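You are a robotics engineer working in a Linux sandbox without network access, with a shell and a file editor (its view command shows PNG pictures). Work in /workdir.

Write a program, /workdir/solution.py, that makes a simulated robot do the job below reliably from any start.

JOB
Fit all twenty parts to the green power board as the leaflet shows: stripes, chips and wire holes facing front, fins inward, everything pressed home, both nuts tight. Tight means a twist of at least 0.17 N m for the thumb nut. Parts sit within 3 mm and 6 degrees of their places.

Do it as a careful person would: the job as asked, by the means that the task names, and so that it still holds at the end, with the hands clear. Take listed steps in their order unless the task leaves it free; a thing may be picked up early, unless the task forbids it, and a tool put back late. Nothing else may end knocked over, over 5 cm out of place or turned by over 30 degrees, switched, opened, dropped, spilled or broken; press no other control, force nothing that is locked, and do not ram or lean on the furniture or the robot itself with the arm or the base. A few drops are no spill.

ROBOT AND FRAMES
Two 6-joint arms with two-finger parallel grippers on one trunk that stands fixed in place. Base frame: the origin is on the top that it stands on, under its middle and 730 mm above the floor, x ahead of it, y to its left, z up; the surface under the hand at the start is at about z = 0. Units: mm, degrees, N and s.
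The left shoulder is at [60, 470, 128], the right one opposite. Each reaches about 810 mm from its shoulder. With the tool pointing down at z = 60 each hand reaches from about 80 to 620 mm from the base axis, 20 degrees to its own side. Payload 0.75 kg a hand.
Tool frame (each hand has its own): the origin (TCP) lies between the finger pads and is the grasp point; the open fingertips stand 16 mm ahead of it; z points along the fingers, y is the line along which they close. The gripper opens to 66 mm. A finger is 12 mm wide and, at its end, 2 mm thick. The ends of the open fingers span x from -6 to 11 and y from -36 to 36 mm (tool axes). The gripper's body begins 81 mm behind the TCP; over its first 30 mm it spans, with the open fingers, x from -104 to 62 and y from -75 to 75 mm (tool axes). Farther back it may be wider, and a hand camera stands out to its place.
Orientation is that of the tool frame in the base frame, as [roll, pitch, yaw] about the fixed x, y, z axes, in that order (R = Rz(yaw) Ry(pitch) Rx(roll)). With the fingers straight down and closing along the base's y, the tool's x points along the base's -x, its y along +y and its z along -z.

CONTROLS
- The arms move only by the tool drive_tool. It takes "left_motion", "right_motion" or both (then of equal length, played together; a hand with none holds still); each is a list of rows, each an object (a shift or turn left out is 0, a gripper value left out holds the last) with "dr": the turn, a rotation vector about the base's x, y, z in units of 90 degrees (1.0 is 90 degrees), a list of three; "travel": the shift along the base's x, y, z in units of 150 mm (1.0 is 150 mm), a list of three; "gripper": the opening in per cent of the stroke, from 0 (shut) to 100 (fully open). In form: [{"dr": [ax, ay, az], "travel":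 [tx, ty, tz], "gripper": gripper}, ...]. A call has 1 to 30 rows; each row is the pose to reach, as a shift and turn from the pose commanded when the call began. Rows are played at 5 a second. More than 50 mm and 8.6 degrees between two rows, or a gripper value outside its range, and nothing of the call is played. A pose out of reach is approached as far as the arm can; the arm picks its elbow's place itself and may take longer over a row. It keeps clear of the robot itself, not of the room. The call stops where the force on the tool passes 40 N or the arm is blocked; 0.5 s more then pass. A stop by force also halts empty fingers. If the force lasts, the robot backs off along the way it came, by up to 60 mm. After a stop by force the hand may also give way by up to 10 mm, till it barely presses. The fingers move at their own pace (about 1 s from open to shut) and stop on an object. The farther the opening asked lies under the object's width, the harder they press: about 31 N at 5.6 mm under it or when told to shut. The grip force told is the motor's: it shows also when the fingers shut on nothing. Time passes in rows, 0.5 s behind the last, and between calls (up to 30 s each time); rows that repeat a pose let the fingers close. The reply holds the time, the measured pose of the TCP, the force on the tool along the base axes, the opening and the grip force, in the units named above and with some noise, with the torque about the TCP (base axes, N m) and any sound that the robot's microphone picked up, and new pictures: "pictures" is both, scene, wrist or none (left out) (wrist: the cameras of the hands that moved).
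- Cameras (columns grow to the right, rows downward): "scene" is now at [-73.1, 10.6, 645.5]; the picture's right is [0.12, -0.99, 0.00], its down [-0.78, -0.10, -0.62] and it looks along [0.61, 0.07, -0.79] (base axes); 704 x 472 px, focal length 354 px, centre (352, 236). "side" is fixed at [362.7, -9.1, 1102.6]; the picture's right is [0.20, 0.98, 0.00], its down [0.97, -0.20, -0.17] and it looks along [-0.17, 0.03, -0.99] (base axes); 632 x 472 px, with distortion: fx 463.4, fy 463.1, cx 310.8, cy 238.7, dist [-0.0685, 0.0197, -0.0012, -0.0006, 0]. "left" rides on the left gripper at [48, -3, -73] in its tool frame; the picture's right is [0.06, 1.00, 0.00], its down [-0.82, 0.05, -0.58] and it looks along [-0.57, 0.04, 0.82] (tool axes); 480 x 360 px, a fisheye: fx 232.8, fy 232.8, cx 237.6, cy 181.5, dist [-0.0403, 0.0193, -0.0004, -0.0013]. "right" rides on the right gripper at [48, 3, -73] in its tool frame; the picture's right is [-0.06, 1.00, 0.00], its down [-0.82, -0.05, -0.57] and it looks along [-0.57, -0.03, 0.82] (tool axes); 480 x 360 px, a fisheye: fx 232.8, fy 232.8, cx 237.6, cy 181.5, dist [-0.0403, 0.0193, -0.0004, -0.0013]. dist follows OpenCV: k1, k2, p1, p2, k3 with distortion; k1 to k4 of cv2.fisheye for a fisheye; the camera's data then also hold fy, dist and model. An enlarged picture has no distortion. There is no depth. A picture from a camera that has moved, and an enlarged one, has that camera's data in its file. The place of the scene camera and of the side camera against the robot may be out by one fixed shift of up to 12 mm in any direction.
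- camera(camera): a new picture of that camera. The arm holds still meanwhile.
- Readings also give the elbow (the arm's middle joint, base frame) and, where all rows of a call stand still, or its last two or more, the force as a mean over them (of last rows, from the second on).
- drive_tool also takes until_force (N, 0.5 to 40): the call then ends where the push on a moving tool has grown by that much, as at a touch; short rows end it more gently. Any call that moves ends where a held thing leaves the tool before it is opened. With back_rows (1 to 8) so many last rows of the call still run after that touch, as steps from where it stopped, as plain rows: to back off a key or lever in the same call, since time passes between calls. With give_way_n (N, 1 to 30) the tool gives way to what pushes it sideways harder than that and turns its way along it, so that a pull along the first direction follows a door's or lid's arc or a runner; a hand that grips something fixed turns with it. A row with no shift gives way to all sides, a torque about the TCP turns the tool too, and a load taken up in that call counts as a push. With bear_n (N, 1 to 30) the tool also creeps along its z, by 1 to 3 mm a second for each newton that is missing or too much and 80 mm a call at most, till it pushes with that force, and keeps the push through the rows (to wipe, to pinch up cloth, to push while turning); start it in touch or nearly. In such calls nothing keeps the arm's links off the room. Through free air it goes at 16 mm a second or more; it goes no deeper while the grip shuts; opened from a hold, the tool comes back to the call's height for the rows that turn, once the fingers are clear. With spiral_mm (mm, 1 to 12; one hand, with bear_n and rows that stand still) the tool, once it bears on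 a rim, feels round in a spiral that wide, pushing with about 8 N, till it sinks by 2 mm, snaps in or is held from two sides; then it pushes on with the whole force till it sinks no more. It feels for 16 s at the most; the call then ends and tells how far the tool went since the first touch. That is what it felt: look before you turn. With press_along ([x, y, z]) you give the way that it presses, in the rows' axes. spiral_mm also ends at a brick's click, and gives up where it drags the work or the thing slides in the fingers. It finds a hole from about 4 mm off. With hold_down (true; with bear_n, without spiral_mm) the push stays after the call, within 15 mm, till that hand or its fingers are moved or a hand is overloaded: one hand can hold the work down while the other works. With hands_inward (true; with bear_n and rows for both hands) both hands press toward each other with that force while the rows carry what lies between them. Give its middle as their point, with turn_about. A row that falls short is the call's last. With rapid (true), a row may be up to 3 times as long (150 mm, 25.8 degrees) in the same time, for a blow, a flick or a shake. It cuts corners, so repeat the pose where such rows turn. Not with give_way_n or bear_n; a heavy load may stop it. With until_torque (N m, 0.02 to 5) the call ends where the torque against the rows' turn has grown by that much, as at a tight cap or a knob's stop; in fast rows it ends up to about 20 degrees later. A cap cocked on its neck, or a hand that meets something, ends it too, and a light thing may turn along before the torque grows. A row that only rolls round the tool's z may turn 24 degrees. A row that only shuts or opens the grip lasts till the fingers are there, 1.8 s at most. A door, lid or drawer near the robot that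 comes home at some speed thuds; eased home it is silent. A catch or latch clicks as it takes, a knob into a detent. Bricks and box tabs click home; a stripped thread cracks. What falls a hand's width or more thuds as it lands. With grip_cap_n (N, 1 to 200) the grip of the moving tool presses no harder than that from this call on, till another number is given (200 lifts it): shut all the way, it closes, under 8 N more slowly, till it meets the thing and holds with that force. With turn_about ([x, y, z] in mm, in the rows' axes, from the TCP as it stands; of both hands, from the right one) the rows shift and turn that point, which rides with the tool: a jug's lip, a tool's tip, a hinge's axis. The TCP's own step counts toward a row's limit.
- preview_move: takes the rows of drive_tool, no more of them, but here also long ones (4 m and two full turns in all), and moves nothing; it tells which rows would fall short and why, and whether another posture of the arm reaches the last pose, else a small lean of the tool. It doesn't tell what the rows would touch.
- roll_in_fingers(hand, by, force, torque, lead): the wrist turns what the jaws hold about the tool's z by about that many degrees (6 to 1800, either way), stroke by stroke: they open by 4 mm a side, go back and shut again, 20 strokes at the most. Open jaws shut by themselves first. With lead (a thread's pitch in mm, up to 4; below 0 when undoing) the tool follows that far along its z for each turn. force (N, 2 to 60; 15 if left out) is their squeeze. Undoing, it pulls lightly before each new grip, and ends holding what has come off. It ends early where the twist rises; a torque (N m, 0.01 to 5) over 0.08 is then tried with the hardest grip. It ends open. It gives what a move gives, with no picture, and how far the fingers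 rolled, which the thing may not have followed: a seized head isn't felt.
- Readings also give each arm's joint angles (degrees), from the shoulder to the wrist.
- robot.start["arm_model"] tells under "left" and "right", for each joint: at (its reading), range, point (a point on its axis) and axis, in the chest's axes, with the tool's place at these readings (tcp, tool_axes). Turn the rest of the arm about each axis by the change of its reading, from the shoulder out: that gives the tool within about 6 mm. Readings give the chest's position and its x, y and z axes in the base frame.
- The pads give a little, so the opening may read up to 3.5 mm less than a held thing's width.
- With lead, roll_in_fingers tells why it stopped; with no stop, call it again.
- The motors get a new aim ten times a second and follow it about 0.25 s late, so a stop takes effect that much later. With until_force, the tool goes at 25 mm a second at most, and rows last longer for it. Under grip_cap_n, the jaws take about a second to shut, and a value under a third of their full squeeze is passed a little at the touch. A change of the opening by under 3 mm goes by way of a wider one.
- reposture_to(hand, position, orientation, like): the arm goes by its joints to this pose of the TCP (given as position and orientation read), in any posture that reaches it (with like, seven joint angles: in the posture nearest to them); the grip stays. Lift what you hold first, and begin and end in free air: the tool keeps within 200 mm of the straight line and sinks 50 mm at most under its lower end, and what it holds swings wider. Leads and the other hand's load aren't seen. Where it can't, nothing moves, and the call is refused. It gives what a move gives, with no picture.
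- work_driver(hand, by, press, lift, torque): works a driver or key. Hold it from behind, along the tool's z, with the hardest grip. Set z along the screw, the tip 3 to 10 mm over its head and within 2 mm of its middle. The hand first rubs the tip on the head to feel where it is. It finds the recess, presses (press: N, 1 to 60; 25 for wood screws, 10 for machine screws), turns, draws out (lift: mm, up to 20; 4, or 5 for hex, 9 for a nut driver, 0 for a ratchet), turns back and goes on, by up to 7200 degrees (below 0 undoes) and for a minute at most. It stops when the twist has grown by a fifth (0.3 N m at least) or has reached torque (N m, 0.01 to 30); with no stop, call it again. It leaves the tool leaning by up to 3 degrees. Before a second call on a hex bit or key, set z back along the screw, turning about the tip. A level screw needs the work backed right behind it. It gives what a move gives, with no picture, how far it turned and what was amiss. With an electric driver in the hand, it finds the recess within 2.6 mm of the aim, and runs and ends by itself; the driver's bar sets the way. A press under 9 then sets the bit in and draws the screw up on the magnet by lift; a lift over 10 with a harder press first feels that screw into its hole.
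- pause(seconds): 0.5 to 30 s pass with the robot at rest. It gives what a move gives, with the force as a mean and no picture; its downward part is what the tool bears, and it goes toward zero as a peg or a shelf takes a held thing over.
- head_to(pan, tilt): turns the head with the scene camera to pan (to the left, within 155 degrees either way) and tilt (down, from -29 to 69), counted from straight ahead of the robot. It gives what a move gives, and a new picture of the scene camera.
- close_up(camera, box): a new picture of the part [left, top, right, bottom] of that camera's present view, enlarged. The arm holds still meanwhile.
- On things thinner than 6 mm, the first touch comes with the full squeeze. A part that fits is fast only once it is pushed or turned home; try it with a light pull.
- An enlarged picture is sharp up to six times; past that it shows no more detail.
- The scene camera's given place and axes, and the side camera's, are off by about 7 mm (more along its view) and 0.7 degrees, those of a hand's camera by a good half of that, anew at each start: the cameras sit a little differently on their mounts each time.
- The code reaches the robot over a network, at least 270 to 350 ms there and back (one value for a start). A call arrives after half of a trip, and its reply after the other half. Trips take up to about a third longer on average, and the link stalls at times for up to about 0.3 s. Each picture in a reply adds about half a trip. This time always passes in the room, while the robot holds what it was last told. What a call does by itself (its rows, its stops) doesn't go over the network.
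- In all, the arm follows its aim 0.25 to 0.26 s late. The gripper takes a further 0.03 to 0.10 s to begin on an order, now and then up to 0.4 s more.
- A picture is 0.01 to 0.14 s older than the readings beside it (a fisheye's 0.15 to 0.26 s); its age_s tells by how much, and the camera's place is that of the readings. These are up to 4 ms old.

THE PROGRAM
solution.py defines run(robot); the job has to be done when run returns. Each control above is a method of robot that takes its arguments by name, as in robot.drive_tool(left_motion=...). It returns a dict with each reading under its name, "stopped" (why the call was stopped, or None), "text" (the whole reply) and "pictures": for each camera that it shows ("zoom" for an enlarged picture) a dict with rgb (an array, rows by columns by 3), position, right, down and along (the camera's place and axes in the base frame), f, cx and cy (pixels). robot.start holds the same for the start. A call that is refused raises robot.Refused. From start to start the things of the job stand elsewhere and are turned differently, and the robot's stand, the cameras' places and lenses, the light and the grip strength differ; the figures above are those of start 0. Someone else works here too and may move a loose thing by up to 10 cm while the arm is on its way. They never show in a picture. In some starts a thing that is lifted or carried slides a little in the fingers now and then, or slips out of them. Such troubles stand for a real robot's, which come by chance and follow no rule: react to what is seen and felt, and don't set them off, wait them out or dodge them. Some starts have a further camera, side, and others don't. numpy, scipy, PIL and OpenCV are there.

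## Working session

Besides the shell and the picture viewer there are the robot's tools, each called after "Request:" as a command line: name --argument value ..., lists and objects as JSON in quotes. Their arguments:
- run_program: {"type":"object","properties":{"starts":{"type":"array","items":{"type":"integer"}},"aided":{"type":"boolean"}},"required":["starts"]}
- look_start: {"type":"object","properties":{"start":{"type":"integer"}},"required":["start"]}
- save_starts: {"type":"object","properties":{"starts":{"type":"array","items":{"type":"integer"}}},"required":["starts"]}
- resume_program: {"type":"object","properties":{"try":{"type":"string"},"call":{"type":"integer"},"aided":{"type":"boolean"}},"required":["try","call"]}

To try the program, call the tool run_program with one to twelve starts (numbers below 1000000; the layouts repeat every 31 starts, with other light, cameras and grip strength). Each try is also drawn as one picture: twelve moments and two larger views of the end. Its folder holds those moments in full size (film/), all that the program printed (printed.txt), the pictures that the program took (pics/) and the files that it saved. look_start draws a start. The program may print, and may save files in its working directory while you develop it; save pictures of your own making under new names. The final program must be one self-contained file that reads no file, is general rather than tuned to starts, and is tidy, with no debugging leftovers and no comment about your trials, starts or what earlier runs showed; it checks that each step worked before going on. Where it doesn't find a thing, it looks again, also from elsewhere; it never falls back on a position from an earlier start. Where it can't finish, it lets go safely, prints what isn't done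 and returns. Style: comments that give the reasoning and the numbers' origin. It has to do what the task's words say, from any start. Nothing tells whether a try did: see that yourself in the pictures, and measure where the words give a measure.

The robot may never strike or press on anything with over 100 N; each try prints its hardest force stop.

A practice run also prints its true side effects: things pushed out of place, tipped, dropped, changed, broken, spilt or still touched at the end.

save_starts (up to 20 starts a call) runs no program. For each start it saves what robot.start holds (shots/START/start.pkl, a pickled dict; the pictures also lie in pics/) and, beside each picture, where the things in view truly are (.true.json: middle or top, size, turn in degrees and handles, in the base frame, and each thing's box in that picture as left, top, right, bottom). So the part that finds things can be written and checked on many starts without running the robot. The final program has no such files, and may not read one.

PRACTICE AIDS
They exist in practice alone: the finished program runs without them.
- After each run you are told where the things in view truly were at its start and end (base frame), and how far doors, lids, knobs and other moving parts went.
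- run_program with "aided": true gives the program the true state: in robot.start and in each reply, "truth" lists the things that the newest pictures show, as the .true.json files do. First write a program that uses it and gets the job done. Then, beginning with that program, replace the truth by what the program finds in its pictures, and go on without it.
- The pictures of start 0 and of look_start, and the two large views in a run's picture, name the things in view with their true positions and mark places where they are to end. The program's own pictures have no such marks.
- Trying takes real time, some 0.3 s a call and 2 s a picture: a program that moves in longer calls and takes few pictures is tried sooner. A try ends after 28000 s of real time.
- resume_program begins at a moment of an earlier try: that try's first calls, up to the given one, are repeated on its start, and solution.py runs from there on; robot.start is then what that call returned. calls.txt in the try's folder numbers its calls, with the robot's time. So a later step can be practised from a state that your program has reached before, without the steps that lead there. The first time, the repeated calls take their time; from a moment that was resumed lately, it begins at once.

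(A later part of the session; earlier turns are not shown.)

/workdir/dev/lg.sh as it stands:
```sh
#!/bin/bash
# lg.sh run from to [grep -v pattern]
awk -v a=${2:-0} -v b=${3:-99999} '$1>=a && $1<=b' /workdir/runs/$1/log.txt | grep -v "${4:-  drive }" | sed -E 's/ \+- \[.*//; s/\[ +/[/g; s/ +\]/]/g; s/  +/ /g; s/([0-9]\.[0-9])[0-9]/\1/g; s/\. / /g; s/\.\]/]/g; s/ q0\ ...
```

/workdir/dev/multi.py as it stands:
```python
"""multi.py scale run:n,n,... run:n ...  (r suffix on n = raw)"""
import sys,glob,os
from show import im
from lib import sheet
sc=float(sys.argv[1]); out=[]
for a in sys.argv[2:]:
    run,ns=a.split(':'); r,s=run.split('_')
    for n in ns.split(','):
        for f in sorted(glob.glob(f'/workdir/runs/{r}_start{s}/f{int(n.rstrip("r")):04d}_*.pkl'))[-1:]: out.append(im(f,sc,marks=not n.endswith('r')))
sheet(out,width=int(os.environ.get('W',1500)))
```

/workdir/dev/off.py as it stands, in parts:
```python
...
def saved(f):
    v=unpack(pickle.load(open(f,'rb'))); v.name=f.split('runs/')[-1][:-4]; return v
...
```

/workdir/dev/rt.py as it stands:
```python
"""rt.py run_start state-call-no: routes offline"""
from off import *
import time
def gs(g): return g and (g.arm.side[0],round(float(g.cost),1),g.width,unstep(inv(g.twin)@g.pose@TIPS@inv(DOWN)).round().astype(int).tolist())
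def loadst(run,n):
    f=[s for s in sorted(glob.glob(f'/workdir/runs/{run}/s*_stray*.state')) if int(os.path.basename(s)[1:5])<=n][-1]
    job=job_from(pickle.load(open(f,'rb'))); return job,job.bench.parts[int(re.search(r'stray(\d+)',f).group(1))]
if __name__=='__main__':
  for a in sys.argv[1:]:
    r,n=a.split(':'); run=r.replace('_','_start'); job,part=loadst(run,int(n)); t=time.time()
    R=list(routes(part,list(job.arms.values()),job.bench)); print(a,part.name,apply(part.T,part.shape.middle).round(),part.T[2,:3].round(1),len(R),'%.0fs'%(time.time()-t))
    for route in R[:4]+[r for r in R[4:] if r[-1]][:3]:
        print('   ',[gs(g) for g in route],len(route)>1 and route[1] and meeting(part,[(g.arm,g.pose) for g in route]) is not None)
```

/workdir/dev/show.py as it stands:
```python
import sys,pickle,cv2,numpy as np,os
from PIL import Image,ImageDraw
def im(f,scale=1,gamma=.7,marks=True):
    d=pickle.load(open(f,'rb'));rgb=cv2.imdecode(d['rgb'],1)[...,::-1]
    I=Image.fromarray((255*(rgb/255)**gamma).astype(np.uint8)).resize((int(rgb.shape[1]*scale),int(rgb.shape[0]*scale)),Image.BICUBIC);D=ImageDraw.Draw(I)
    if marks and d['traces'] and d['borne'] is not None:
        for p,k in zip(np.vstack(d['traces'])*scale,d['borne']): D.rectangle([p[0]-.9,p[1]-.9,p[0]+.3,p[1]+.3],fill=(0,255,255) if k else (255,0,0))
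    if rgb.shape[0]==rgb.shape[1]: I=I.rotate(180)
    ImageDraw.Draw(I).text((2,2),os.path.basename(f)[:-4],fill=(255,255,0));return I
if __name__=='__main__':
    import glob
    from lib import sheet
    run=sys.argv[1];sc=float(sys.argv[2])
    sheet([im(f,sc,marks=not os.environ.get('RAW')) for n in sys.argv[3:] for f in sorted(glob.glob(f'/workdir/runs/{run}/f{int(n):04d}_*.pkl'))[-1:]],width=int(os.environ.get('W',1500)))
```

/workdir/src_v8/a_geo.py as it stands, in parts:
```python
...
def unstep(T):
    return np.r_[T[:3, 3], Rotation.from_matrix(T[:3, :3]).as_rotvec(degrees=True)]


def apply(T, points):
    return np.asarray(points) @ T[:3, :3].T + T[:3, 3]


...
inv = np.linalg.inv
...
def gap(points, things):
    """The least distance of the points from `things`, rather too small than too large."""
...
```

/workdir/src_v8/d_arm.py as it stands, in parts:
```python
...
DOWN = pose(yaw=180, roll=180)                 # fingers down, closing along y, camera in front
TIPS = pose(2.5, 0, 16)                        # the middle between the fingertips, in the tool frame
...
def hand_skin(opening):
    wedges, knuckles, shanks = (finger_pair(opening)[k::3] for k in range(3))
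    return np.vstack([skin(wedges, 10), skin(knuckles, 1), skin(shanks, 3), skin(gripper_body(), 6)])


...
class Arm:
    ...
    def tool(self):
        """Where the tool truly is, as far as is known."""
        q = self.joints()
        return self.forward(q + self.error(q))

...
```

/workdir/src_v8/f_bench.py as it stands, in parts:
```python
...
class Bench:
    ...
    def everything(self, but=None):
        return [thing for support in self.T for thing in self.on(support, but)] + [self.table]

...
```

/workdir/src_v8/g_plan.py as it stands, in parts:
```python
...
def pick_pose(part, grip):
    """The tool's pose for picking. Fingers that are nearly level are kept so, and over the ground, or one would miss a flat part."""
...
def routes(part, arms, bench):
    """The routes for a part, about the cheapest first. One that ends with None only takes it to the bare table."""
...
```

```bash
cd /workdir; W=200 dev/lg.sh 039_start42 170 290 'tested|likeliest|doubles|bearing' | cut -c1-200 | head -70; ls runs/039_start42/ | grep -E "f0(19|20|21)" | tr '\n' ' '
```

```text
170 306s fit bearings q.7 667 [-0.2 0.4 -0.2 0.0 -0.0 0.0] [-0.2 0.4 -0.2 0.0 -0.0 0.0]
170 306s fit part q.9 222 [-0.3 -0.2 0.4 0.4 0.9 0.1] 
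170 306s fit part q.9 221 [-0.4 -0.2 -4.4 0.3 0.9 0.1] 
170 306s RESULT rear heat sink q.9 [-0.3 -0.2 0.4 0.4 0.9 0.1]
170 306s DONE rear heat sink
171 306s GRIP terminal block [('right', 0.0, 24, [0, 0, 5, 0, 0, 0])]
172 311s drive l 4 [384.6, 77.5, 135.2] F [-0.3, 0.4, -4.4] o 32.3 0.1 
172 311s moved [0.7 0.4 1.4 0.0 -0.0 0.0] sag [0 1.4 0.4 -0.1 0.1 0.0] 
173 316s drive l 18 [346.8, 489.5, 275.5] F [-0.7, -0.6, -4.9] o 40.5 0.0 
173 316s moved [2.9 -0.7 -5.3 -0.0 1.0 -0.1] sag [0.0 0.7 0.4 -0.0 -0.0 0.0] far
174 319s drive r 11 [194.1, -296.5, 127.8] F [0.5, -0.4, 4.2] o 38.2 0.1 
174 319s moved [-0.8 -0.1 1.8 0.5 -0.2 0.0] sag [-0.0 0.7 0.5 -0.0 -0.1 -0.0] far
175 321s drive r 5 [193.5, -294.8, 70.2] F [0.5, 1.1, 3.4] o 38.2 0.1 
175 321s moved [-1.1 1.3 1.4 0.6 -0 -0.1] sag [0.0 0.5 0.5 0.0 -0.2 0.0] 
176 321s fit bearings q.8 580 [-0.8 -1.0 0.8 -0.0 0.0 -0.1] [-0.8 -1.0 0.8 -0.0 0.0 -0.1]
176 321s fit part q.9 81 [0.0 0.0 0.0 -0 -0.0 -0.2] 
177 323s drive r 4 [193.4, -297.5, 45.5] F [0.1, 0.6, 4.3] o 38.2 0.0 
177 323s moved [0.6 0.0 1.4 0.1 -0.1 0.1] sag [0.0 0.3 0.5 -0.0 -0.2 0.0] 
178 323s fit bearings q.8 556 [0.2 -0.5 -0.3 0.0 -0.0 0] [0.2 -0.5 -0.3 0.0 -0.0 0]
178 323s fit part q.8 98 [-0.0 0.0 0.0 0 0.0 -0.1] 
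179 325s drive r 3 [192.9, -297.1, 35.4] F [0.0, 1.4, 4.0] o 38.2 0.1 
179 325s moved [-0.2 0.6 0.3 -0.1 0.0 -0.3] sag [0.0 0.4 0.4 -0.0 -0.0 0.2] 
180 327s drive r 1 [192.8, -297.5, 34.1] F [1.3, 0.2, 6.6] o 23.0 24.0 
180 327s shut [0.1 0.2 0.9 0.1 0.1 0.3] width 24 23.0
181 329s drive r 6 [193.4, -298.0, 57.3] F [0.1, 0.3, -6.0] o 23.0 24.0 
181 329s moved [0.3 -0.3 -1.3 -0.4 0.0 0.1] sag [0.0 0.4 0.4 -0.0 -0.0 0.2] 
182 329s fit stayed q.8 552 [-0.1 0.2 -0.3 -0.0 -0.0 0.0] 
183 332s drive r 6 [194.7, -298.6, 137.2] F [1.0, 0.4, -4.1] o 23.0 23.8 
183 332s moved [0.4 -0.7 -1.2 -0.1 0.1 0.4] sag [-0.0 0.4 0.5 0.0 -0.0 -0.0] 
184 334s drive r 7 [223.6, -135.2, 132.4] F [-2.7, -7.3, -1.2] o 23.0 23.7 
184 334s moved [1.2 1.3 -3.5 -0.2 -0.1 -0.1] sag [0.0 0.7 0.4 -0.0 -0.1 0.0] far
185 336s drive r 4 [236.1, -65.7, 132.9] F [-2.7, -9.4, -2.6] o 65.5 0.1 heard=thud
185 336s moved [-0.2 1.2 -3.0 -0.4 0.2 0.1] sag [0.0 0.7 0.5 -0.0 -0.1 0.0] far
185 336s DROPPED terminal block
186 340s drive r 16 [339.5, -497.0, 278.4] F [-5.7, 1.1, -5.7] o 39.5 0.0 
186 340s moved [-0.9 1.3 -0.1 0.3 0.1 0.0] sag [0.0 0.7 0.4 -0.0 -0.1 0.0] far
188 340s fit search q.9 583 [-0.0 -0.0 0.1 0.0 0.0 -0.0] 
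190 340s fit search q.9 563 [-0.0 -0 -0.1 -0.0 -0.0 -0] 
195 340s SPOTS [[142.0, -263.0, 0.0], [197.0, -285.0, 14.0]]
197 340s fit guess q.9 108 [0.0 0.0 0 0 -0 0] [np.float64(0.992929292929293)]
198 353s drive r 13 [134.7, -254.9, 132.4] F [-0.2, -1.2, 2.3] o 65.5 0.0 
198 353s moved [1.2 3.3 5.6 0.6 -0.2 -0.0] sag [-0.0 0.6 0.5 -0.0 -0.1 -0.0] far
199 353s fit bearings q.9 519 [-3.7 1.7 1.6 0.3 0.5 0.3] [-3.7 1.7 1.6 0.3 0.5 0.3]
200 353s doubles [0.7 0.7] [0, 1]
200 353s likeliest [5.4 11.2] [0 -3.8] 0 0.0 0.0
200 353s fit found q.9 108 [0.0 0 0.0 0 -0.0 0.0] [0.7 116.3 1 137.6 -248.0 12.5 -0.0 -1 0.0]
200 353s FOUND terminal block stray [139.8 -244.6 12.5 -34.2 -108.1 109.7]
201 353s GRIP terminal block [('right', 4.6, 14, [0, -10, 8, 69, 69, -69]), ('left', 10.1, 14, [0, 0, 5, -12, -12, -89])]
202 370s drive r 13 [339.3, -498.2, 280.0] F [-5.9, 1.7, -6.0] o 39.5 0.1 
202 370s moved [-1.2 0.4 1.7 0.0 -0.1 0.1] sag [0.0 0.7 0.4 -0.0 -0.1 0.0] far
203 373s drive r 13 [132.2, -254.0, 132.0] F [0.4, -0.5, 4.1] o 27.4 0.0 
203 373s moved [3.9 0.6 5.5 0.1 -1.1 -0.2] sag [-0.0 0.6 0.5 -0.0 -0.1 -0.0] far
204 375s drive r 5 [130.0, -256.3, 66.2] F [-0.1, 0.5, 3.2] o 27.4 0.0 
204 375s moved [1.4 1.4 2.1 0.3 -0.2 0.0] sag [-0.0 0.5 0.3 0.1 -0.0 -0.2] 
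205 375s fit bearings q.9 135 [-1.8 2.4 0.1 -0.4 0.3 -0.2] [-1.8 2.4 0.1 -0.4 0.3 -0.2]
206 375s fit part q.7 233 [0.2 -0.9 -0.7 1.0 1.2 0.2] 
206 375s doubles [0.7 0.7] [0, 1]
206 375s likeliest [0 0] [0 0.6] 1 0.0 0.0
207 378s drive r 4 [130.1, -256.5, 47.6] F [0.7, 0.6, 3.4] o 27.4 0.1 
207 378s moved [0.6 -0.7 1.1 -0.1 -0.2 -0.0] sag [-0.1 0.4 0.3 0.0 -0 -0.1] 
208 378s fit bearings q.9 101 [0.0 0.2 -0.3 -0.1 -0.2 0.0] [0.0 0.2 -0.3 -0.1 -0.2 0.0]
209 378s fit part q.7 246 [0.2 -0.0 0.2 0.1 0.0 -0.1] 
210 381s drive r 3 [129.5, -256.4, 38.5] F [1.3, 1.0, 4.8] o 27.4 0.1 
210 381s moved [0.1 -0.2 1 0.1 -0.1 -0.1] sag [-0.1 0.3 0.3 0.0 0.0 -0.1] 
211 382s drive r 1 [128.8, -256.3, 37.3] F [0.3, -1.4, 2.5] o 13.0 24.0 
211 382s shut [0.0 0.4 0.2 -0.0 -0.0 0.1] width 14 13.0
212 384s drive r 6 [128.5, -256.0, 60.9] F [-0.8, 0.9, -6.1] o 13.0 24.2 
212 384s moved [-0.1 0.6 -1.2 -0.1 0.3 0.0] sag [-0.1 0.3 0.3 0.0 0.0 -0.1] 
213 386s drive r 6 [128.6, -256.1, 145.4] F [0.1, 0.1, -5.3] o 13.0 24.1 
213 386s moved [-0.2 1.2 -2.8 -0.1 0.3 0.1] sag [0.0 0.5 0.4 0.0 -0.1 -0.1] 
f0190_search.pkl f0197_guess.pkl f0199_bearings.pkl f0200_found.pkl f0205_bearings.pkl f0206_part.pkl f0208_bearings.pkl f0209_part.pkl f0219_search.pkl 
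```

```bash
cd /workdir; W=260 dev/lg.sh 039_start42 213 290 'tested|likeliest|doubles|bearing|moved' | cut -c1-260 | grep -vE "drive [lr] " | head -40; W=300 dev/lg.sh 039_start42 214 216 | cut -c1-300; cd dev; python multi.py 0.7 039_35:201,206 039_42:200,209; cp ../tmp/m.png ../tmp/m1.png; ls ../runs/039_start42/film ../runs/039_start42/pics | head -30
```

```text
213 386s moved [-0.2 1.2 -2.8 -0.1 0.3 0.1] sag [0.0 0.5 0.4 0.0 -0.1 -0.1] 
214 389s repos r 0 {'hand': 'right', 'position': [191.7571664370219, -26.09929553933898, 241.9641271599642], 'orientation': [-154.8742054825988, -49.5737152912821, 69.4029662403647], 'like': [60.2973158168052, -3.55771773090838, 0.0, 108.723450246275, 51.30708
214 389s TROUBLE terminal block it slipped out of the fingers
215 391s moved [2.0 -1.7 -3.4 -1.1 -1.0 0.9] sag [0 0.7 0.5 -0.1 -0.2 0] 
216 393s repos r 0 {'hand': 'right', 'position': [261.7765618720985, -276.0376678442996, 234.6050018636304], 'orientation': [179.9825097630147, 1.753184554677512, 177.9122980126137], 'like': [44.6930401790814, -15.07647765108075, 0.0, 106.0061608992789, -1.268
217 396s moved [-0.4 0.2 1.5 0.4 -0.2 -0.0] sag [0.0 0.7 0.4 -0.0 -0.1 0.0] far
219 396s fit search q.9 588 [0.0 0.0 0.1 0.0 0.0 0] 
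221 396s fit search q.9 558 [0.0 -0.0 -0.1 -0.0 -0.0 -0] 
226 396s SPOTS [[197.0, -285.0, 14.0]]
227 396s fit guess q.5 81 [0 -0 -0.0 0 -0.0 0] [np.float64(0.470833333333333)]
228 408s moved [-0.5 0.8 2.1 0.2 -0.1 -0.0] sag [-0.0 0.6 0.5 -0.0 -0.1 -0.0] far
229 408s fit bearings q.9 591 [-0.4 -0.2 -0.0 0.1 0.1 0.0] [-0.4 -0.2 -0.0 0.1 0.1 0.0]
230 408s doubles [0.3 0.4] [0, 1]
230 408s likeliest [0.4 0.7] [0 6.2] 1 0.5 0.7
230 408s fit found q.5 142 [0.0 0 -0 -0 0.0 0] [0.4 2.1 0 194.1 -282.9 30.5 -0.2 0.2 -0.9]
231 415s moved [-0.7 1.5 2.0 0.2 -0.0 -0.0] sag [0.0 0.4 0.4 0.0 0.0 0.0] 
232 415s fit bearings q.8 647 [-0.1 -0.7 -0.2 -0.3 -0.3 -0.1] [-0.1 -0.7 -0.2 -0.3 -0.3 -0.1]
233 415s doubles [0.5 0.4] [0]
233 415s likeliest [0] [0] 0 0.0 0.0
233 415s fit found q.6 156 [0 0 -0 0 -0 -0] [0.5 2.7 0 195.8 -286.6 25.4 -0.1 -0.9 -0.1]
234 424s moved [0.3 1.6 0.5 0.2 -0.1 0.2] sag [0.0 0.5 0.3 -0.0 -0.0 -0.0] 
235 424s fit bearings q.8 595 [-1.1 -0.1 1.2 -0.1 -0.1 -0.0] [-1.1 -0.1 1.2 -0.1 -0.1 -0.0]
236 424s doubles [0.5 0.4] [0, 1]
236 424s likeliest [0 0] [0 -5.7] 0 0.0 0.0
236 424s fit found q.4 114 [0 0 -0 0 -0 -0] [0.5 2.4 0 196.3 -280.2 29.8 -0.2 -0.2 -0.9]
237 431s moved [0.9 -1.8 0.4 -0.1 -0.0 -0.1] sag [-0.0 0.6 0.5 -0.0 -0.1 -0] far
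238 431s fit bearings q.9 366 [-2.9 0.9 1.3 -0.0 0.6 0.1] [-2.9 0.9 1.3 -0.0 0.6 0.1]
240 435s moved [-1.7 2.0 1.7 0.2 -0.1 0.1] sag [-0.0 0.6 0.5 -0.0 -0.1 -0.0] far
241 435s fit bearings q.8 545 [0.7 -0.3 0.8 -0.0 -0.4 -0.0] [0.7 -0.3 0.8 -0.0 -0.4 -0.0]
243 438s moved [-0.3 -1.6 0.5 -0.1 0.1 0.0] sag [0.0 0.7 0.5 -0.0 -0.1 0.0] far
244 438s fit bearings q.8 636 [-0.4 -0.8 0.9 0.1 0.4 0.1] [-0.4 -0.8 0.9 0.1 0.4 0.1]
246 442s moved [-0.4 2.5 -1.9 -0.5 0.3 0.0] sag [0.0 0.7 0.4 -0.0 -0.1 0.0] far
247 442s fit bearings q.7 377 [0.5 0.3 -2.8 -0.9 -0.6 0.3] [0.5 0.3 -2.8 -0.9 -0.6 0.3]
249 447s moved [0.1 2.5 -3.7 -0.1 0.8 0.0] sag [-0 0.7 0.5 -0.0 -0.1 0.0] far
250 447s fit bearings q.8 673 [1.9 -1.5 -0.7 -0.0 -0.0 -0.1] [1.9 -1.5 -0.7 -0.0 -0.0 -0.1]
252 451s moved [-0.2 0.4 -2.9 -0.5 0.3 -0.1] sag [0.0 0.7 0.5 -0.0 -0.1 0.0] far
253 451s fit bearings q.8 493 [-0.5 -0.6 1.3 -0.1 -0.3 -0.0] [-0.5 -0.6 1.3 -0.1 -0.3 -0.0]
255 455s moved [3.6 1.7 -12.0 -1.0 1.5 0.3] sag [0.0 0.7 0.5 -0.0 -0.1 0.0] far
256 455s fit bearings q.8 449 [0.5 -2 -2.5 -0.6 0.0 0.0] [0.5 -2 -2.5 -0.6 0.0 0.0]
258 459s moved [0.6 -0.1 -7.2 -0.8 0.5 -0.0] sag [0 0.7 0.5 -0.1 -0.2 0] far
214 389s repos r 0 {'hand': 'right', 'position': [191.7571664370219, -26.09929553933898, 241.9641271599642], 'orientation': [-154.8742054825988, -49.5737152912821, 69.4029662403647], 'like': [60.2973158168052, -3.55771773090838, 0.0, 108.723450246275, 51.30708876530525, 42.4200896153336, 130.2906003
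214 389s TROUBLE terminal block it slipped out of the fingers
215 391s moved [2.0 -1.7 -3.4 -1.1 -1.0 0.9] sag [0 0.7 0.5 -0.1 -0.2 0] 
216 393s repos r 0 {'hand': 'right', 'position': [261.7765618720985, -276.0376678442996, 234.6050018636304], 'orientation': [179.9825097630147, 1.753184554677512, 177.9122980126137], 'like': [44.6930401790814, -15.07647765108075, 0.0, 106.0061608992789, -1.268614912889962, 88.8655893079895, 46.77016
../runs/039_start42/film:
00_0s.png
01_35s.png
02_62s.png
03_119s.png
04_149s.png
05_227s.png
06_282s.png
07_396s.png
08_497s.png
09_686s.png
10_809s.png
11_951s.png

../runs/039_start42/pics:
000_left.json
000_left.png
000_right.json
000_right.png
000_scene.json
000_scene.png
000_side.json
000_side.png
004_zoom.json
004_zoom.png
007_zoom.json
007_zoom.png
011_zoom.json
011_zoom.png
014_zoom.json
```

View /workdir/tmp/m1.png

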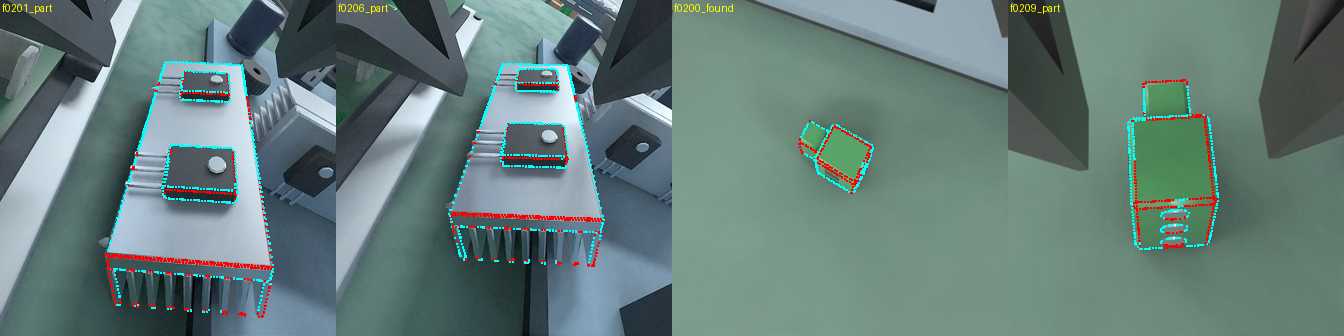

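View /workdir/runs/039_start42/film.png

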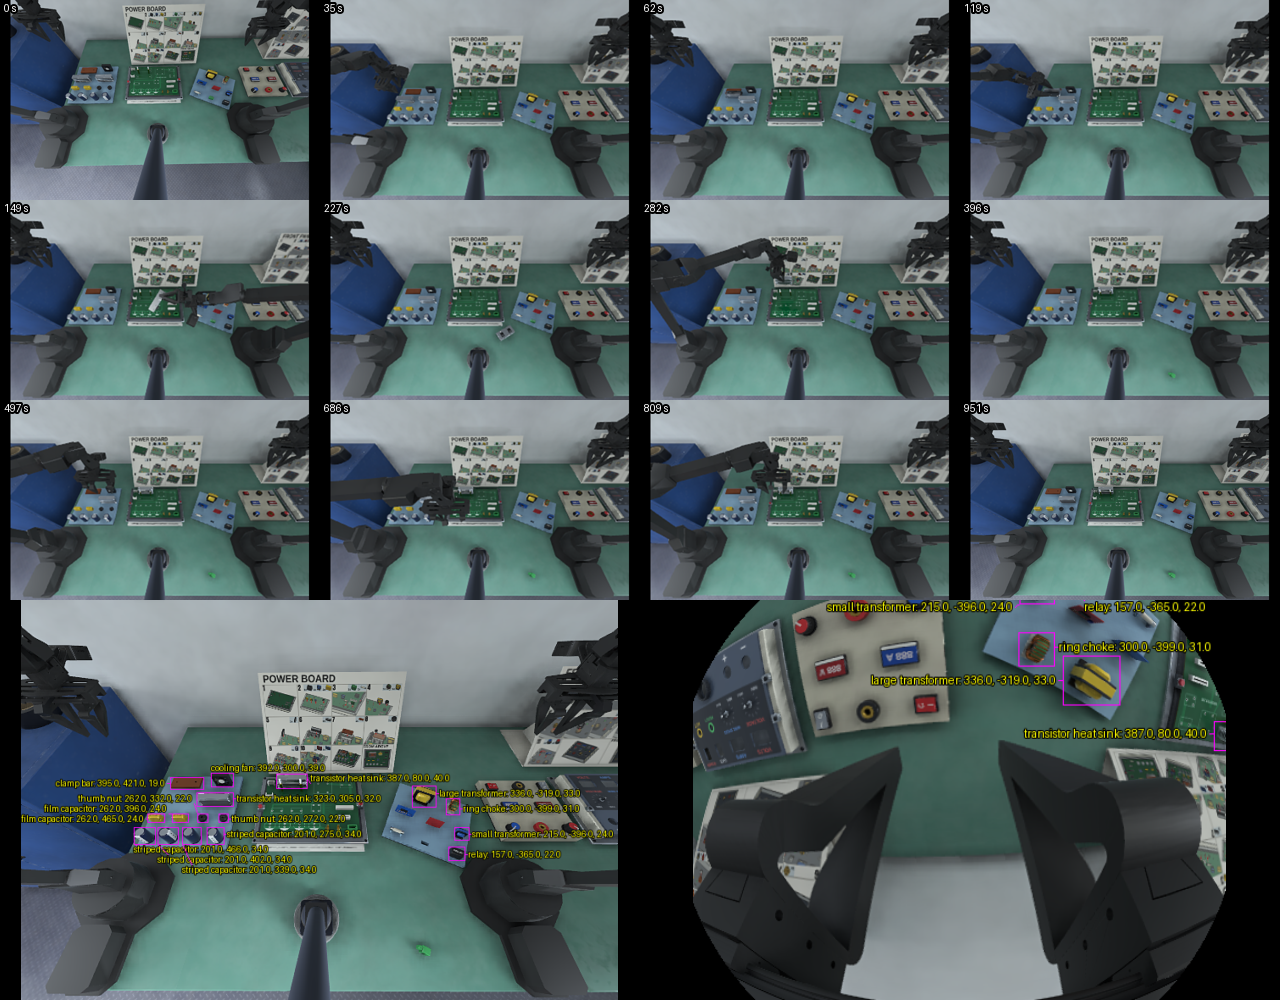

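```bash
cd /workdir; cat src/d_arm.py | sed -n 1,420p | cut -c1-200
```

```text
# ------------------------------------------------------------------------------------------------
# One arm. Its readings lie up to 25 mm and 7 degrees from the truth, but steadily so: the hand's
# camera measures the difference, and it is kept as an error of the joint angles.
# ------------------------------------------------------------------------------------------------

JOINTS = [0, 1, 3, 4, 5, 6]                    # the third of the seven readings never moves
DOWN = pose(yaw=180, roll=180)                 # fingers down, closing along y, camera in front
TIPS = pose(2.5, 0, 16)                        # the middle between the fingertips, in the tool frame
FULL_OPENING = 66.0
WIDE = (80, 10, 400, 330)                      # the part of a hand's picture that looks past the fingers
# Friction stops each joint this far short of its aim (the shoulder's share grows with the reach),
# and the arm's weight pulls the joints off their aims by about the second set of angles.
PLAY, PLAY_PER_MM = np.array([0.1, 0.3, 0.4, 0.2, 0.25, 0.2]), np.array([0, 0.0015, 0, 0, 0, 0])
USUAL_SAG, SAG_SPREAD = np.array([0, 0.7, 0.55, -0.1, -0.2, 0]), np.array([0.5, 1, 1, 0.5, 0.5, 0.5])
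# The joints' springs in N mm per square degree, so that force x (mm per degree) / this is degrees.
STIFFNESS = np.array([13.0, 80.0, 70.0, 10.0, 11.0, 3.2])


class Trouble(Exception):
    """A step didn't work."""


class Mistaken(Trouble):
    """A part lies otherwise than was thought, and now it is known how."""


class Link:
    """The robot, with its newest readings."""

    def __init__(self, robot):
        self.robot, self.reading = robot, robot.start
        self.heard = ''           # sounds since this was last emptied

    def call(self, name, **arguments):
        try:
            reply = getattr(self.robot, name)(**arguments)
        except self.robot.Refused as refusal:
            raise Trouble(f'the robot refused: {refusal}') from refusal
        if 'left_position' in reply:
            self.reading = reply
        self.heard += str(reply.get('heard', ''))
        dbg_call(name, arguments, reply)  #DBG
        return reply

    def close_up(self, camera, pixels, size, least):
        """An enlarged picture that holds the pixels, at least `least` wide."""
        middle = (pixels.min(0) + pixels.max(0)) / 2
        half = np.minimum(np.maximum(np.ptp(pixels, axis=0), least), size) / 2
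        middle = np.clip(middle, half, size - half)
        frame = [int(round(v)) for v in np.r_[middle - half, middle + half]]
        return self.call('close_up', camera=camera, box=frame)['pictures']['zoom']


@functools.lru_cache(maxsize=64)
def fingers(opening):
    return Shape(finger_pair(opening))


@functools.lru_cache(maxsize=64)
def hand(opening):
    return Shape(finger_pair(opening) + gripper_body())


@functools.lru_cache(maxsize=64)
def hand_skin(opening):
    wedges, knuckles, shanks = (finger_pair(opening)[k::3] for k in range(3))
    return np.vstack([skin(wedges, 10), skin(knuckles, 1), skin(shanks, 3), skin(gripper_body(), 6)])


def blend(samples, q):
    """A smooth blend of (joint angles, value) samples that passes through the last one."""
    if not samples:
        return np.zeros(6)
    seen, values = (np.array(v) for v in zip(*samples[-60:]))

    def likeness(a, b, width):
        return np.exp(-0.5 * (((a[:, None] - b) / (width * np.array([1, 1, 1, 1, 1, 2]))) ** 2).sum(2))

    weights = np.linalg.solve(4 + likeness(seen, seen, 45) + 0.1 * np.eye(len(seen)), values)
    here, last = (4 + likeness(np.array([q, seen[-1]]), seen, 45)) @ weights
    return here + (values[-1] - last) * likeness(q[None], seen[-1:], 25)[0, 0]


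class Arm:
    def __init__(self, link, side):
        self.link, self.side = link, side
        start = link.reading
        model, chest = start['arm_model'][side], np.array(start['chest position'])
        self.rest, self.limits = np.array(model['at'])[JOINTS], np.array(model['range'])[JOINTS]
        self.points, self.axes = np.array(model['point'])[JOINTS] + chest, np.array(model['axis'])[JOINTS]
        self.axes /= norm(self.axes, axis=1)[:, None]
        self.sense = np.sign(self.axes[0, 2])    # the left arm's rolling joints count the other way
        self.ready = pose(270, -270 * self.sense, 230) @ DOWN        # in free air, on the way to everything
        self.rest_tool = pose(*(np.array(model['tcp']) + chest))
        self.rest_tool[:3, :3] = Rotation.from_matrix(np.array(model['tool_axes']).T).as_matrix()
        self.lens = {k: v for k, v in start['pictures'][side].items() if k != 'rgb'}
        self.lens_size = np.array(start['pictures'][side]['rgb'].shape[1::-1])
        self.mount = inv(self.read()) @ camera_pose(self.lens)
        self.fixes = []           # (joint angles as read, their error) of each look
        self.sag, self.sags = USUAL_SAG, []      # as it is now, and (joint angles, sag) at earlier stops
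        self.command = self.read()               # the pose that the rows have come to
        self.adrift = True        # whether that is unsure, as it is after a stop
        self.held = None          # (shape, pose in the tool frame) of what the fingers hold
        self.parked = self.meets = False         # whether it is out of the way, or at the other hand

    # Kinematics

    def forward(self, q, jacobian=False):
        T, axes, points = np.eye(4), [], []
        for axis, point, angle in zip(self.axes, self.points, q - self.rest):
            axes.append(T[:3, :3] @ axis)
            points.append(apply(T, point))
            turn = step(np.r_[point, axis * angle])
            turn[:3, 3] -= turn[:3, :3] @ point
            T = T @ turn
        T = T @ self.rest_tool
        if jacobian:
            return T, np.r_[np.radians(np.cross(axes, T[:3, 3] - points)).T, np.transpose(axes)]
        return T

    def posture(self, T):
        """Rough joint angles for a pose, if there are any. The last three axes meet in the wrist."""
        wrist = apply(T @ inv(self.rest_tool), self.points[4]) - self.points[1]
        upper, fore, span = norm(self.points[2] - self.points[1]), norm(self.points[4] - self.points[2]), norm(wrist)
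        if not 100 < span < upper + fore - 1:
            return None
        heading, slope = np.degrees([np.arctan2(wrist[1], wrist[0]), np.arccos(wrist[2] / span)])
        # The elbow sits 11 degrees ahead of the line that the shoulder's angle is counted to.
        shoulder = slope - np.degrees(np.arccos((upper ** 2 + span ** 2 - fore ** 2) / (2 * upper * span))) - 11
        forearm = slope + np.degrees(np.arccos((fore ** 2 + span ** 2 - upper ** 2) / (2 * fore * span)))
        z = (inv(pose(yaw=heading, pitch=forearm)) @ T)[:3, :3]
        twist, bend, roll = np.degrees([np.arctan2(z[1, 2], z[0, 2]), np.arctan2(norm(z[:2, 2]), z[2, 2]),
                                        np.arctan2(z[2, 1], -z[2, 0])])
        return np.array([self.sense * heading, shoulder, forearm - shoulder, self.sense * twist, bend, self.sense * roll])

    def solve(self, T, q=None):
        """Joint angles for a pose, from a guess or in the usual posture; None if there are none."""
        q = self.posture(T) if q is None else q
        for _ in range(0 if q is None else 40):
            now, jacobian = self.forward(q, True)
            miss = np.r_[T[:3, 3] - now[:3, 3], unstep(T @ inv(now))[3:]]
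            if norm(miss) < 1e-3:
                return np.r_[q[:5], wrap(q[5])]
            change = np.linalg.lstsq(jacobian, miss, rcond=None)[0]
            q = q + change * min(1, 15 / np.abs(change).max())
        return None

    def get(self, name):
        return np.array(self.link.reading[f'{self.side}_{name}'])

    def read(self):
        return pose(*self.get('position'), *self.get('orientation')[::-1])

    def joints(self):
        q = self.get('joint angles')[JOINTS]
        exact = self.solve(self.read(), q)
        return q if exact is None else exact

    def error(self, q):
        return blend(self.fixes, q)

    def tool(self):
        """Where the tool truly is, as far as is known."""
        q = self.joints()
        return self.forward(q + self.error(q))

    def aim(self, T):
        """The joint readings at which the tool truly has the pose T; None if it's out of reach."""
        true = self.solve(T)
        if true is None:
            return None
        q = true - self.error(true - self.error(true))
        inside = (q > self.limits[:, 0] + 2) & (q < self.limits[:, 1] - 2)
        return q if inside.all() else None

    def outward(self, T):
        """The level direction from the shoulder to a pose, and the distance."""
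        way = np.r_[T[:2, 3] - self.points[0, :2], 0]
        return way / norm(way), norm(way)

    def within_reach(self, T):
        """A pose in free air, drawn towards the shoulder as far as it has to be."""
        drawn = (pose(*-by * self.outward(T)[0]) @ T for by in (0, 10, 20, 35, 60, 100))
        return next((T for T in drawn if (q := self.aim(T)) is not None and q[2] > 24), T)

    # Moves

    def rows(self, path):
        return [{'travel': ((T[:3, 3] - self.command[:3, 3]) / 150).tolist(),
                 'dr': (unstep(T @ inv(self.command))[3:] / 90).tolist()} for T in path]

    def drive(self, path, opening=None, **options):
        """Commands a list of poses, five a second."""
        for first in range(0, len(path), 25):
            rows = self.rows(path[first:first + 25])
            if opening is not None:
                rows[0]['gripper'] = float(np.clip(100 * opening / FULL_OPENING, 0, 100))
            reply = self.link.call('drive_tool', **{self.side + '_motion': rows}, **options)
            self.command = path[first + len(rows) - 1]
            # A stop leaves the arm slack where it is; a search that ran out leaves it pulling sideways.
            if reply['stopped'] or 'spiral_mm' in options or any('out of reach' in key for key in reply):
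                self.command, self.adrift = self.forward(self.joints() - self.sag), True
                if not reply['stopped']:
                    self.regain_command()
                break
        self.check_hold()
        return reply

    def check_hold(self):
        if self.held and self.get('opening') < 0.3:
            self.held = None
            raise Trouble('it slipped out of the fingers')

    def by_joints(self, q):
        """Goes by the joints. Rows only tell changes; this move, to a pose given in full, makes the command known."""
        T = self.forward(q - self.sag)
        turn = Rotation.from_matrix(T[:3, :3]).as_euler('xyz', degrees=True)
        reply = self.link.call('reposture_to', hand=self.side, position=T[:3, 3].tolist(), orientation=turn.tolist(),
                               like=np.insert(q, 2, 0).tolist())
        self.command, self.adrift = T, False
        if reply['stopped']:
            self.command, self.adrift = self.forward(self.joints() - self.sag), True
        return reply

    def regain_command(self):
        with contextlib.suppress(Trouble):
            self.by_joints(self.joints())

    def swing(self, T):
        """Goes to a true pose through free air, for moves that turn the hand a long way."""
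        self.sag, self.parked = USUAL_SAG, False
        try:
            reply = self.by_joints(self.needed(T))
        except Trouble:               # the robot finds its way more easily from there
            self.by_joints(self.needed(self.ready))
            reply = self.by_joints(self.needed(T))
        self.check_hold()
        if reply['stopped']:
            raise Trouble('the hand met something')

    def commanded(self):
        q = self.solve(self.command, self.joints())
        return self.joints() if q is None else q

    def between(self, q0, q1, share):
        """A pose on the straight way. The hand turns as its joints would, so the wrist can't wind past its stop."""
        T = self.forward(q0 + share * (q1 - q0))
        T[:3, 3] = (1 - share) * self.forward(q0)[:3, 3] + share * self.forward(q1)[:3, 3]
        return T

    def line(self, q0, q1, pace):
        """Rows from q0 to q1 that start and end gently, at most `pace` mm and 8 degrees apart."""
        marks = [self.between(q0, q1, s) for s in np.linspace(0, 1, 9)]
        angle = 8 * max(norm(unstep(b @ inv(a))[3:]) for a, b in zip(marks, marks[1:]))
        count = int(np.ceil(1.3 * max(norm(marks[-1][:3, 3] - marks[0][:3, 3]) / pace, angle / 8, 0.1)))
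        return [self.between(q0, q1, 0.5 * t + 0.5 * t * t * (3 - 2 * t)) for t in np.arange(1, count + 1) / count]

    def needed(self, T):
        q = self.aim(T)
        if q is None:
            raise Trouble('out of reach')
        return q

    def clears_itself(self, T):
        """Whether the hand can come down on T without meeting the arm's own base or the mast."""
        outward, reach = self.outward(T)
        if reach > 280 and norm(T[:2, 3]) > 210:
            return True
        # The command may lie some millimetres lower and nearer than the pose that it brings about.
        joints = [self.aim(pose(*(shift - 5 * outward)) @ T) for shift in ((0, 0, 105), (0, 0, 50), (0, 0, -6))]
        if any(q is None for q in joints):
            return False
        path = self.line(self.commanded(), joints[0], 45)[::4] + [self.forward(q) for q in joints]
        reply = self.link.call('preview_move', **{self.side + '_motion': self.rows(path)})
        return not any('fall short' in key for key in reply)

    def lead(self, q, change):
        """What a command needs beyond the angles q for the joints to go on the way of `change`."""
        reach = self.outward(self.forward(q))[1]
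        return np.clip(change / 0.1, -1, 1) * (PLAY + PLAY_PER_MM * reach) - self.sag

    def move(self, T, opening=None, pace=45.0, free=True):
        """Goes straight to the true pose T.

        The first row takes up the joints' play, so that all of them set off together. A short move
        through `free` air shows how far the sag was misjudged.
        """
        self.parked = False
        if free and self.adrift:
            self.regain_command()
        q0, q1 = self.joints(), self.needed(T)
        early, late = self.solve(self.between(q0, q1, 0.05), q0), self.solve(self.between(q0, q1, 0.95), q1)
        if early is None or late is None:
            raise Trouble('out of reach')
        start = q0 + self.lead(q0, 20 * (early - q0))
        far = np.abs(q1 - q0)[:3].max() > 15
        if far:
            self.sags.append((q0, self.sag))
            weights = [np.exp(-0.5 * (norm((q - q1)[1:3]) / 15) ** 2) for q, _ in self.sags]
            self.sag = np.average([USUAL_SAG] + [sag for _, sag in self.sags], 0, [0.1] + weights)
        path = self.line(self.commanded(), start, 45) + self.line(start, q1 + self.lead(q1, 20 * (q1 - late)), pace)
        reply = self.drive(path + path[-1:] * int(far), opening)
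        if free and reply['stopped']:
            raise Trouble('the hand met something')
        if free and not far:
            self.sag = self.sag + 0.5 * np.minimum(np.abs(q1 - q0) / 0.1, 1) * np.clip(self.joints() - q1, -0.6, 0.6)
            self.sag = np.clip(self.sag, USUAL_SAG - SAG_SPREAD, USUAL_SAG + SAG_SPREAD)
        note('    moved', unstep(inv(T @ DOWN) @ self.tool() @ DOWN), 'sag', self.sag, 'far' if far else '')  #DBG

    def miss(self, T, point):
        return apply(self.tool(), point) - apply(T, point)

    def home_in(self, T, point, aside, height=2.0, tries=3):
        """Moves to T until a point in the tool frame is that near its goal. Gives what is still missing."""
        for _ in range(tries):
            self.move(T, pace=12)
            miss = self.miss(T, point)
            if norm(miss[:2]) < aside and abs(miss[2]) < height:
                break
        return miss

    def press(self, T, force, point):
        """Bears down, at a point in the tool frame, on what holds the tool at the true pose T.

        Each joint is bent by just what that force asks of it, so that nothing is pushed sideways.
        """
        q = self.needed(T)
        tool, jacobian = self.forward(q, True)
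        lever = apply(tool, point) - tool[:3, 3]
        sinking = -(jacobian[2] + np.radians(np.cross(jacobian[3:].T, lever)[:, 2]))
        downward = np.linalg.solve(jacobian, [0, 0, -3, 0, 0, 0])
        path = self.line(self.commanded(), q + self.lead(q, downward) + force * sinking / STIFFNESS, 5)
        return self.drive(path + path[-1:] * 2)

    def slacken(self, opening=None):
        """Takes the command back to where the arm is."""
        path = self.line(self.commanded(), self.joints() - self.sag, 8)
        return self.drive(path + path[-1:] * (1 if opening is None else 2), opening)

    def rolled(self):
        """How far the last joint stands from its middle, counted like `roll`."""
        return self.sense * self.joints()[5]

    def roll(self, angle, pace=20.0, **options):
        """Turns the last joint alone, clockwise from above for a positive angle."""
        turns = np.linspace(0, angle, int(np.ceil(abs(angle) / pace)) + 1)[1:]
        return self.drive([self.command @ pose(yaw=a) for a in turns], **options)

    def grip(self, opening):
        return self.drive([self.command], float(min(opening, FULL_OPENING)))

    # Looks

    def view(self, points=None):
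        """A picture of the hand's camera: a wide one, or an enlarged one of points in the tool frame."""
        if points is None:
            pixels = np.reshape(WIDE, (2, 2))
        else:
            p = apply(inv(self.mount), points)
            radius = np.hypot(p[:, 0], p[:, 1])[:, None] + 1e-9
            pixels = self.lens['f'] * p[:, :2] / radius * np.arctan2(radius, p[:, 2:]) + (self.lens['cx'], self.lens['cy'])
            pixels = np.clip(np.vstack([pixels - 12, pixels + 12]), WIDE[:2], WIDE[2:])
        picture = self.link.close_up(self.side, pixels, self.lens_size, 80)
        tool = self.tool()
        return View(picture, tool @ self.mount, self.carried(tool)[:1])

    def carried(self, tool):
        """The fingers and what they hold, for the tool at a given pose."""
        things = [(fingers(round(float(self.get('opening')))), tool)]
        return things + ([(self.held[0], tool @ self.held[1])] if self.held else [])

    def measure_mount(self):
        """The camera sits some millimetres off its stated place; the fingertips show by how much.

        A look at another opening has to bear the result out.
        """
        for count, opening in enumerate((40, 26, 48, 32)):
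            self.grip(opening)
            view = self.view(apply(TIPS, [(x, y, z) for x in (-15, 15) for y in (-40, 40) for z in (0, -30)]))
            view.T = self.mount
            tips = Shape(finger_pair(float(self.get('opening'))))
            fit = Fit([view], [(tips, np.eye(4))], [], self.mount, [4, 4, 5, 0.15, 0.15, 0.3])
            dbg_fit('mount', fit, view)  #DBG
            if fit.quality > 0.6:
                agrees = count and norm(fit.step[:3]) < 1.5
                self.mount = self.mount @ step(-fit.step / 2) if agrees else inv(fit.move) @ self.mount
                if agrees:
                    return
        raise Trouble('the fingers are not seen')

    def take_bearings(self, things, pivot):
        """Looks at things whose poses are known and learns where the tool is. Gives the picture."""
        view, q = self.view(), self.joints()
        cover = self.carried(view.T @ inv(self.mount))
        near = self.fixes and np.abs(q - self.fixes[-1][0]).max() < 15
        doubts = [[1.5, 1.5, 2, 0.7, 0.7, 0.7]] if near else []
        fit, move = None, np.eye(4)
        for doubt in doubts + ([[4, 4, 4, 1.5, 1.5, 1.5]] if self.fixes else []):
            fit = Fit([view], things, cover, pivot, doubt)
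            if fit.quality > 0.65:
                break
        if not fit or fit.quality <= 0.65:
            for _, rough in find(view, things, pivot, 45, range(-9, 10, 3), 1.8, cover=cover)[:3]:
                other = Fit([view], [(shape, rough @ T) for shape, T in things], cover, rough @ pivot, [3, 3, 9, 3, 3, 2.5])
                if not fit or other.quality > fit.quality:
                    fit, move = other, rough
                if fit.quality > 0.65:
                    break
        dbg_fit('bearings', fit, view, unstep(inv(pivot) @ fit.move @ move @ pivot))  #DBG
        if fit.quality < 0.5 or fit.count < 60:
            return None
        view.T = inv(fit.move @ move) @ view.T
        true = self.solve(view.T @ inv(self.mount), q)
        # Once both supports have been seen, a great jump means that one has been shifted, or mistaken.
        if true is None or (len(self.fixes) > 1 and norm(unstep(inv(pivot) @ fit.move @ move @ pivot)[:3]) > 22):
            return None
        self.fixes.append((q, wrap(true - q)))
        return view
```

```bash
cd /workdir/dev; cat > hit.py <<'E'
from rt import *
run='039_start35'; job,part=loadst(run,196); arm=job.arms['left']; things=job.bench.everything(part)
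for n in (201,206):
    v=saved(f'/workdir/runs/{run}/f{n:04d}_part.pkl'); tool=v.T@inv(arm.mount); print(unstep(tool@TIPS@inv(DOWN)).round(1))
    pts=apply(tool,hand_skin(56)); names=['board']+[p.name for p in job.bench.parts if p.state=='fitted']
    for k,th in enumerate(things+[(part.shape,part.T)]):
        d=np.array([gap(p[None],[th]) for p in pts[::1]]) if gap(pts,[th])<12 else None
        if d is not None: i=d.argmin(); print(k,len(th[0].solids),th[1][:3,3].round(),'gap %.1f'%d[i],'at',hand_skin(56)[i],pts[i].round())
R=list(routes(part,list(job.arms.values()),job.bench))
for r in R[:12]: print([gs(g) for g in r],r[0].opening, '%.1f'%gap(apply(pick_pose(part,r[0]),hand_skin(r[0].opening)),things))
E
python hit.py; grep -E "GRIP|TROUBLE|FOUND" ../runs/039_start35/log.txt | tail -19 | cut -c1-150
```

```text
[ 333.3  207.9   57.   -44.    44.5 -164. ]
0 114 [317.  27.  22.] gap -0.1 at [  4.   64.  -58.3] [367. 119.  80.]
[ 331.2  219.6   38.1  -42.4   44.1 -166.3]
0 114 [317.  27.  22.] gap 1.8 at [ -7.  64. -80.] [362. 118.  85.]
6 15 [323. 301.  14.] gap 11.2 at [  3.7 -28.   16. ] [334. 244.  51.]
23 15 [332. 213.  11.] gap 7.5 at [  7.9 -28.   16. ] [338. 245.  49.]
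[('l', 19.1, 41.6, [0, 0, 21, -81, 47, -47]), ('r', 1.8, 41.6, [2, -21, 21, 81, -47, -47]), ('l', 4.4, 24, [0, 0, 24, -6, -6, -90])] 56 0.4
[('l', 18.2, 41.6, [0, 0, 21, -76, 58, -58]), ('r', 1.8, 41.6, [2, -21, 21, 76, -58, -58]), ('l', 7.0, 24, [0, 0, 24, -12, -12, -89])] 50 0.1
[('l', 21.8, 41.6, [-2, -1, 21, -81, 47, -47]), ('r', 1.8, 41.6, [2, -21, 21, 81, -47, -47]), ('l', 4.4, 24, [0, 0, 24, -6, -6, -90])] 50 0.2
[('l', 19.5, 41.6, [0, 0, 21, 62, 80, 80]), ('r', 1.8, 41.6, [2, -21, 21, 76, -58, -58]), ('l', 7.0, 24, [0, 0, 24, -12, -12, -89])] 50 0.1
[('l', 10.4, 41.6, [0, 22, 21, -76, 58, -58]), None] 56 3.2
[('l', 11.8, 41.6, [-2, 21, 21, -76, 58, -58]), None] 56 2.2
[('l', 13.4, 41.6, [-2, 22, 21, 69, 69, 69]), None] 56 0.4
[('l', 14.2, 41.6, [4, 21, 21, 76, 58, 58]), None] 56 2.0
[('l', 15.3, 41.6, [4, 1, 21, 62, 80, 80]), None] 56 1.8
[('l', 16.4, 41.6, [0, 22, 21, -69, 69, -69]), None] 50 1.2
[('l', 17.1, 41.6, [-2, 22, 21, -69, 69, -69]), None] 50 0.4
[('l', 18.2, 41.6, [0, 0, 21, -76, 58, -58]), None] 50 0.1
168 260s GRIP rear heat sink [('left', 0.0, 24, [0, 0, 24, 0, 0, -90])]
195 304s FOUND rear heat sink stray [331.71 213.05  11.24 -49.67 -45.44 -83.4 ]
195 304s GRIP rear heat sink [('left', 19.1, 41.6, [0, 0, 21, -81, 47, -47]), ('right', 1.8, 41.6, [2, -21, 21, 81, -47, -47]), ('left', 4.4, 24, [0, 
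207 342s TROUBLE rear heat sink the hand met something
224 367s FOUND rear heat sink stray [331.4  213.28  11.15 -49.64 -45.29 -83.42]
224 367s GRIP rear heat sink [('left', 17.4, 41.6, [-2, -1, 21, 62, 80, 80]), ('right', 1.8, 41.6, [2, -21, 21, 76, -58, -58]), ('left', 7.0, 24, [0, 
231 394s TROUBLE rear heat sink the hand met something
247 414s FOUND rear heat sink stray [330.87 213.65  11.55 -49.71 -45.41 -83.41]
247 414s GRIP rear heat sink [('left', 23.6, 41.6, [-2, -1, 21, -81, 47, -47]), ('right', 1.8, 41.6, [2, -21, 21, 81, -47, -47]), ('left', 4.4, 24, [0
259 452s TROUBLE rear heat sink the hand met something
276 477s FOUND rear heat sink stray [331.48 212.85  11.26 -49.77 -45.3  -83.38]
276 477s GRIP rear heat sink [('left', 10.0, 41.6, [0, 22, 21, -76, 58, -58]), None]
289 512s TROUBLE rear heat sink the fingers did not get down to it
305 537s FOUND rear heat sink stray [331.61 213.05  11.24 -49.7  -45.25 -83.32]
305 537s GRIP rear heat sink [('left', 25.2, 41.6, [0, 0, 21, -81, 47, -47]), ('right', 1.8, 41.6, [2, -21, 21, 81, -47, -47]), ('left', 4.4, 24, [0, 
317 574s TROUBLE rear heat sink the hand met something
334 599s FOUND rear heat sink stray [331.63 213.08  11.13 -49.71 -45.35 -83.4 ]
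334 599s GRIP rear heat sink [('left', 20.0, 41.6, [-2, -1, 21, 62, 80, 80]), ('right', 1.8, 41.6, [2, -21, 21, 76, -58, -58]), ('left', 7.0, 24, [0, 
341 627s TROUBLE rear heat sink the hand met something
```

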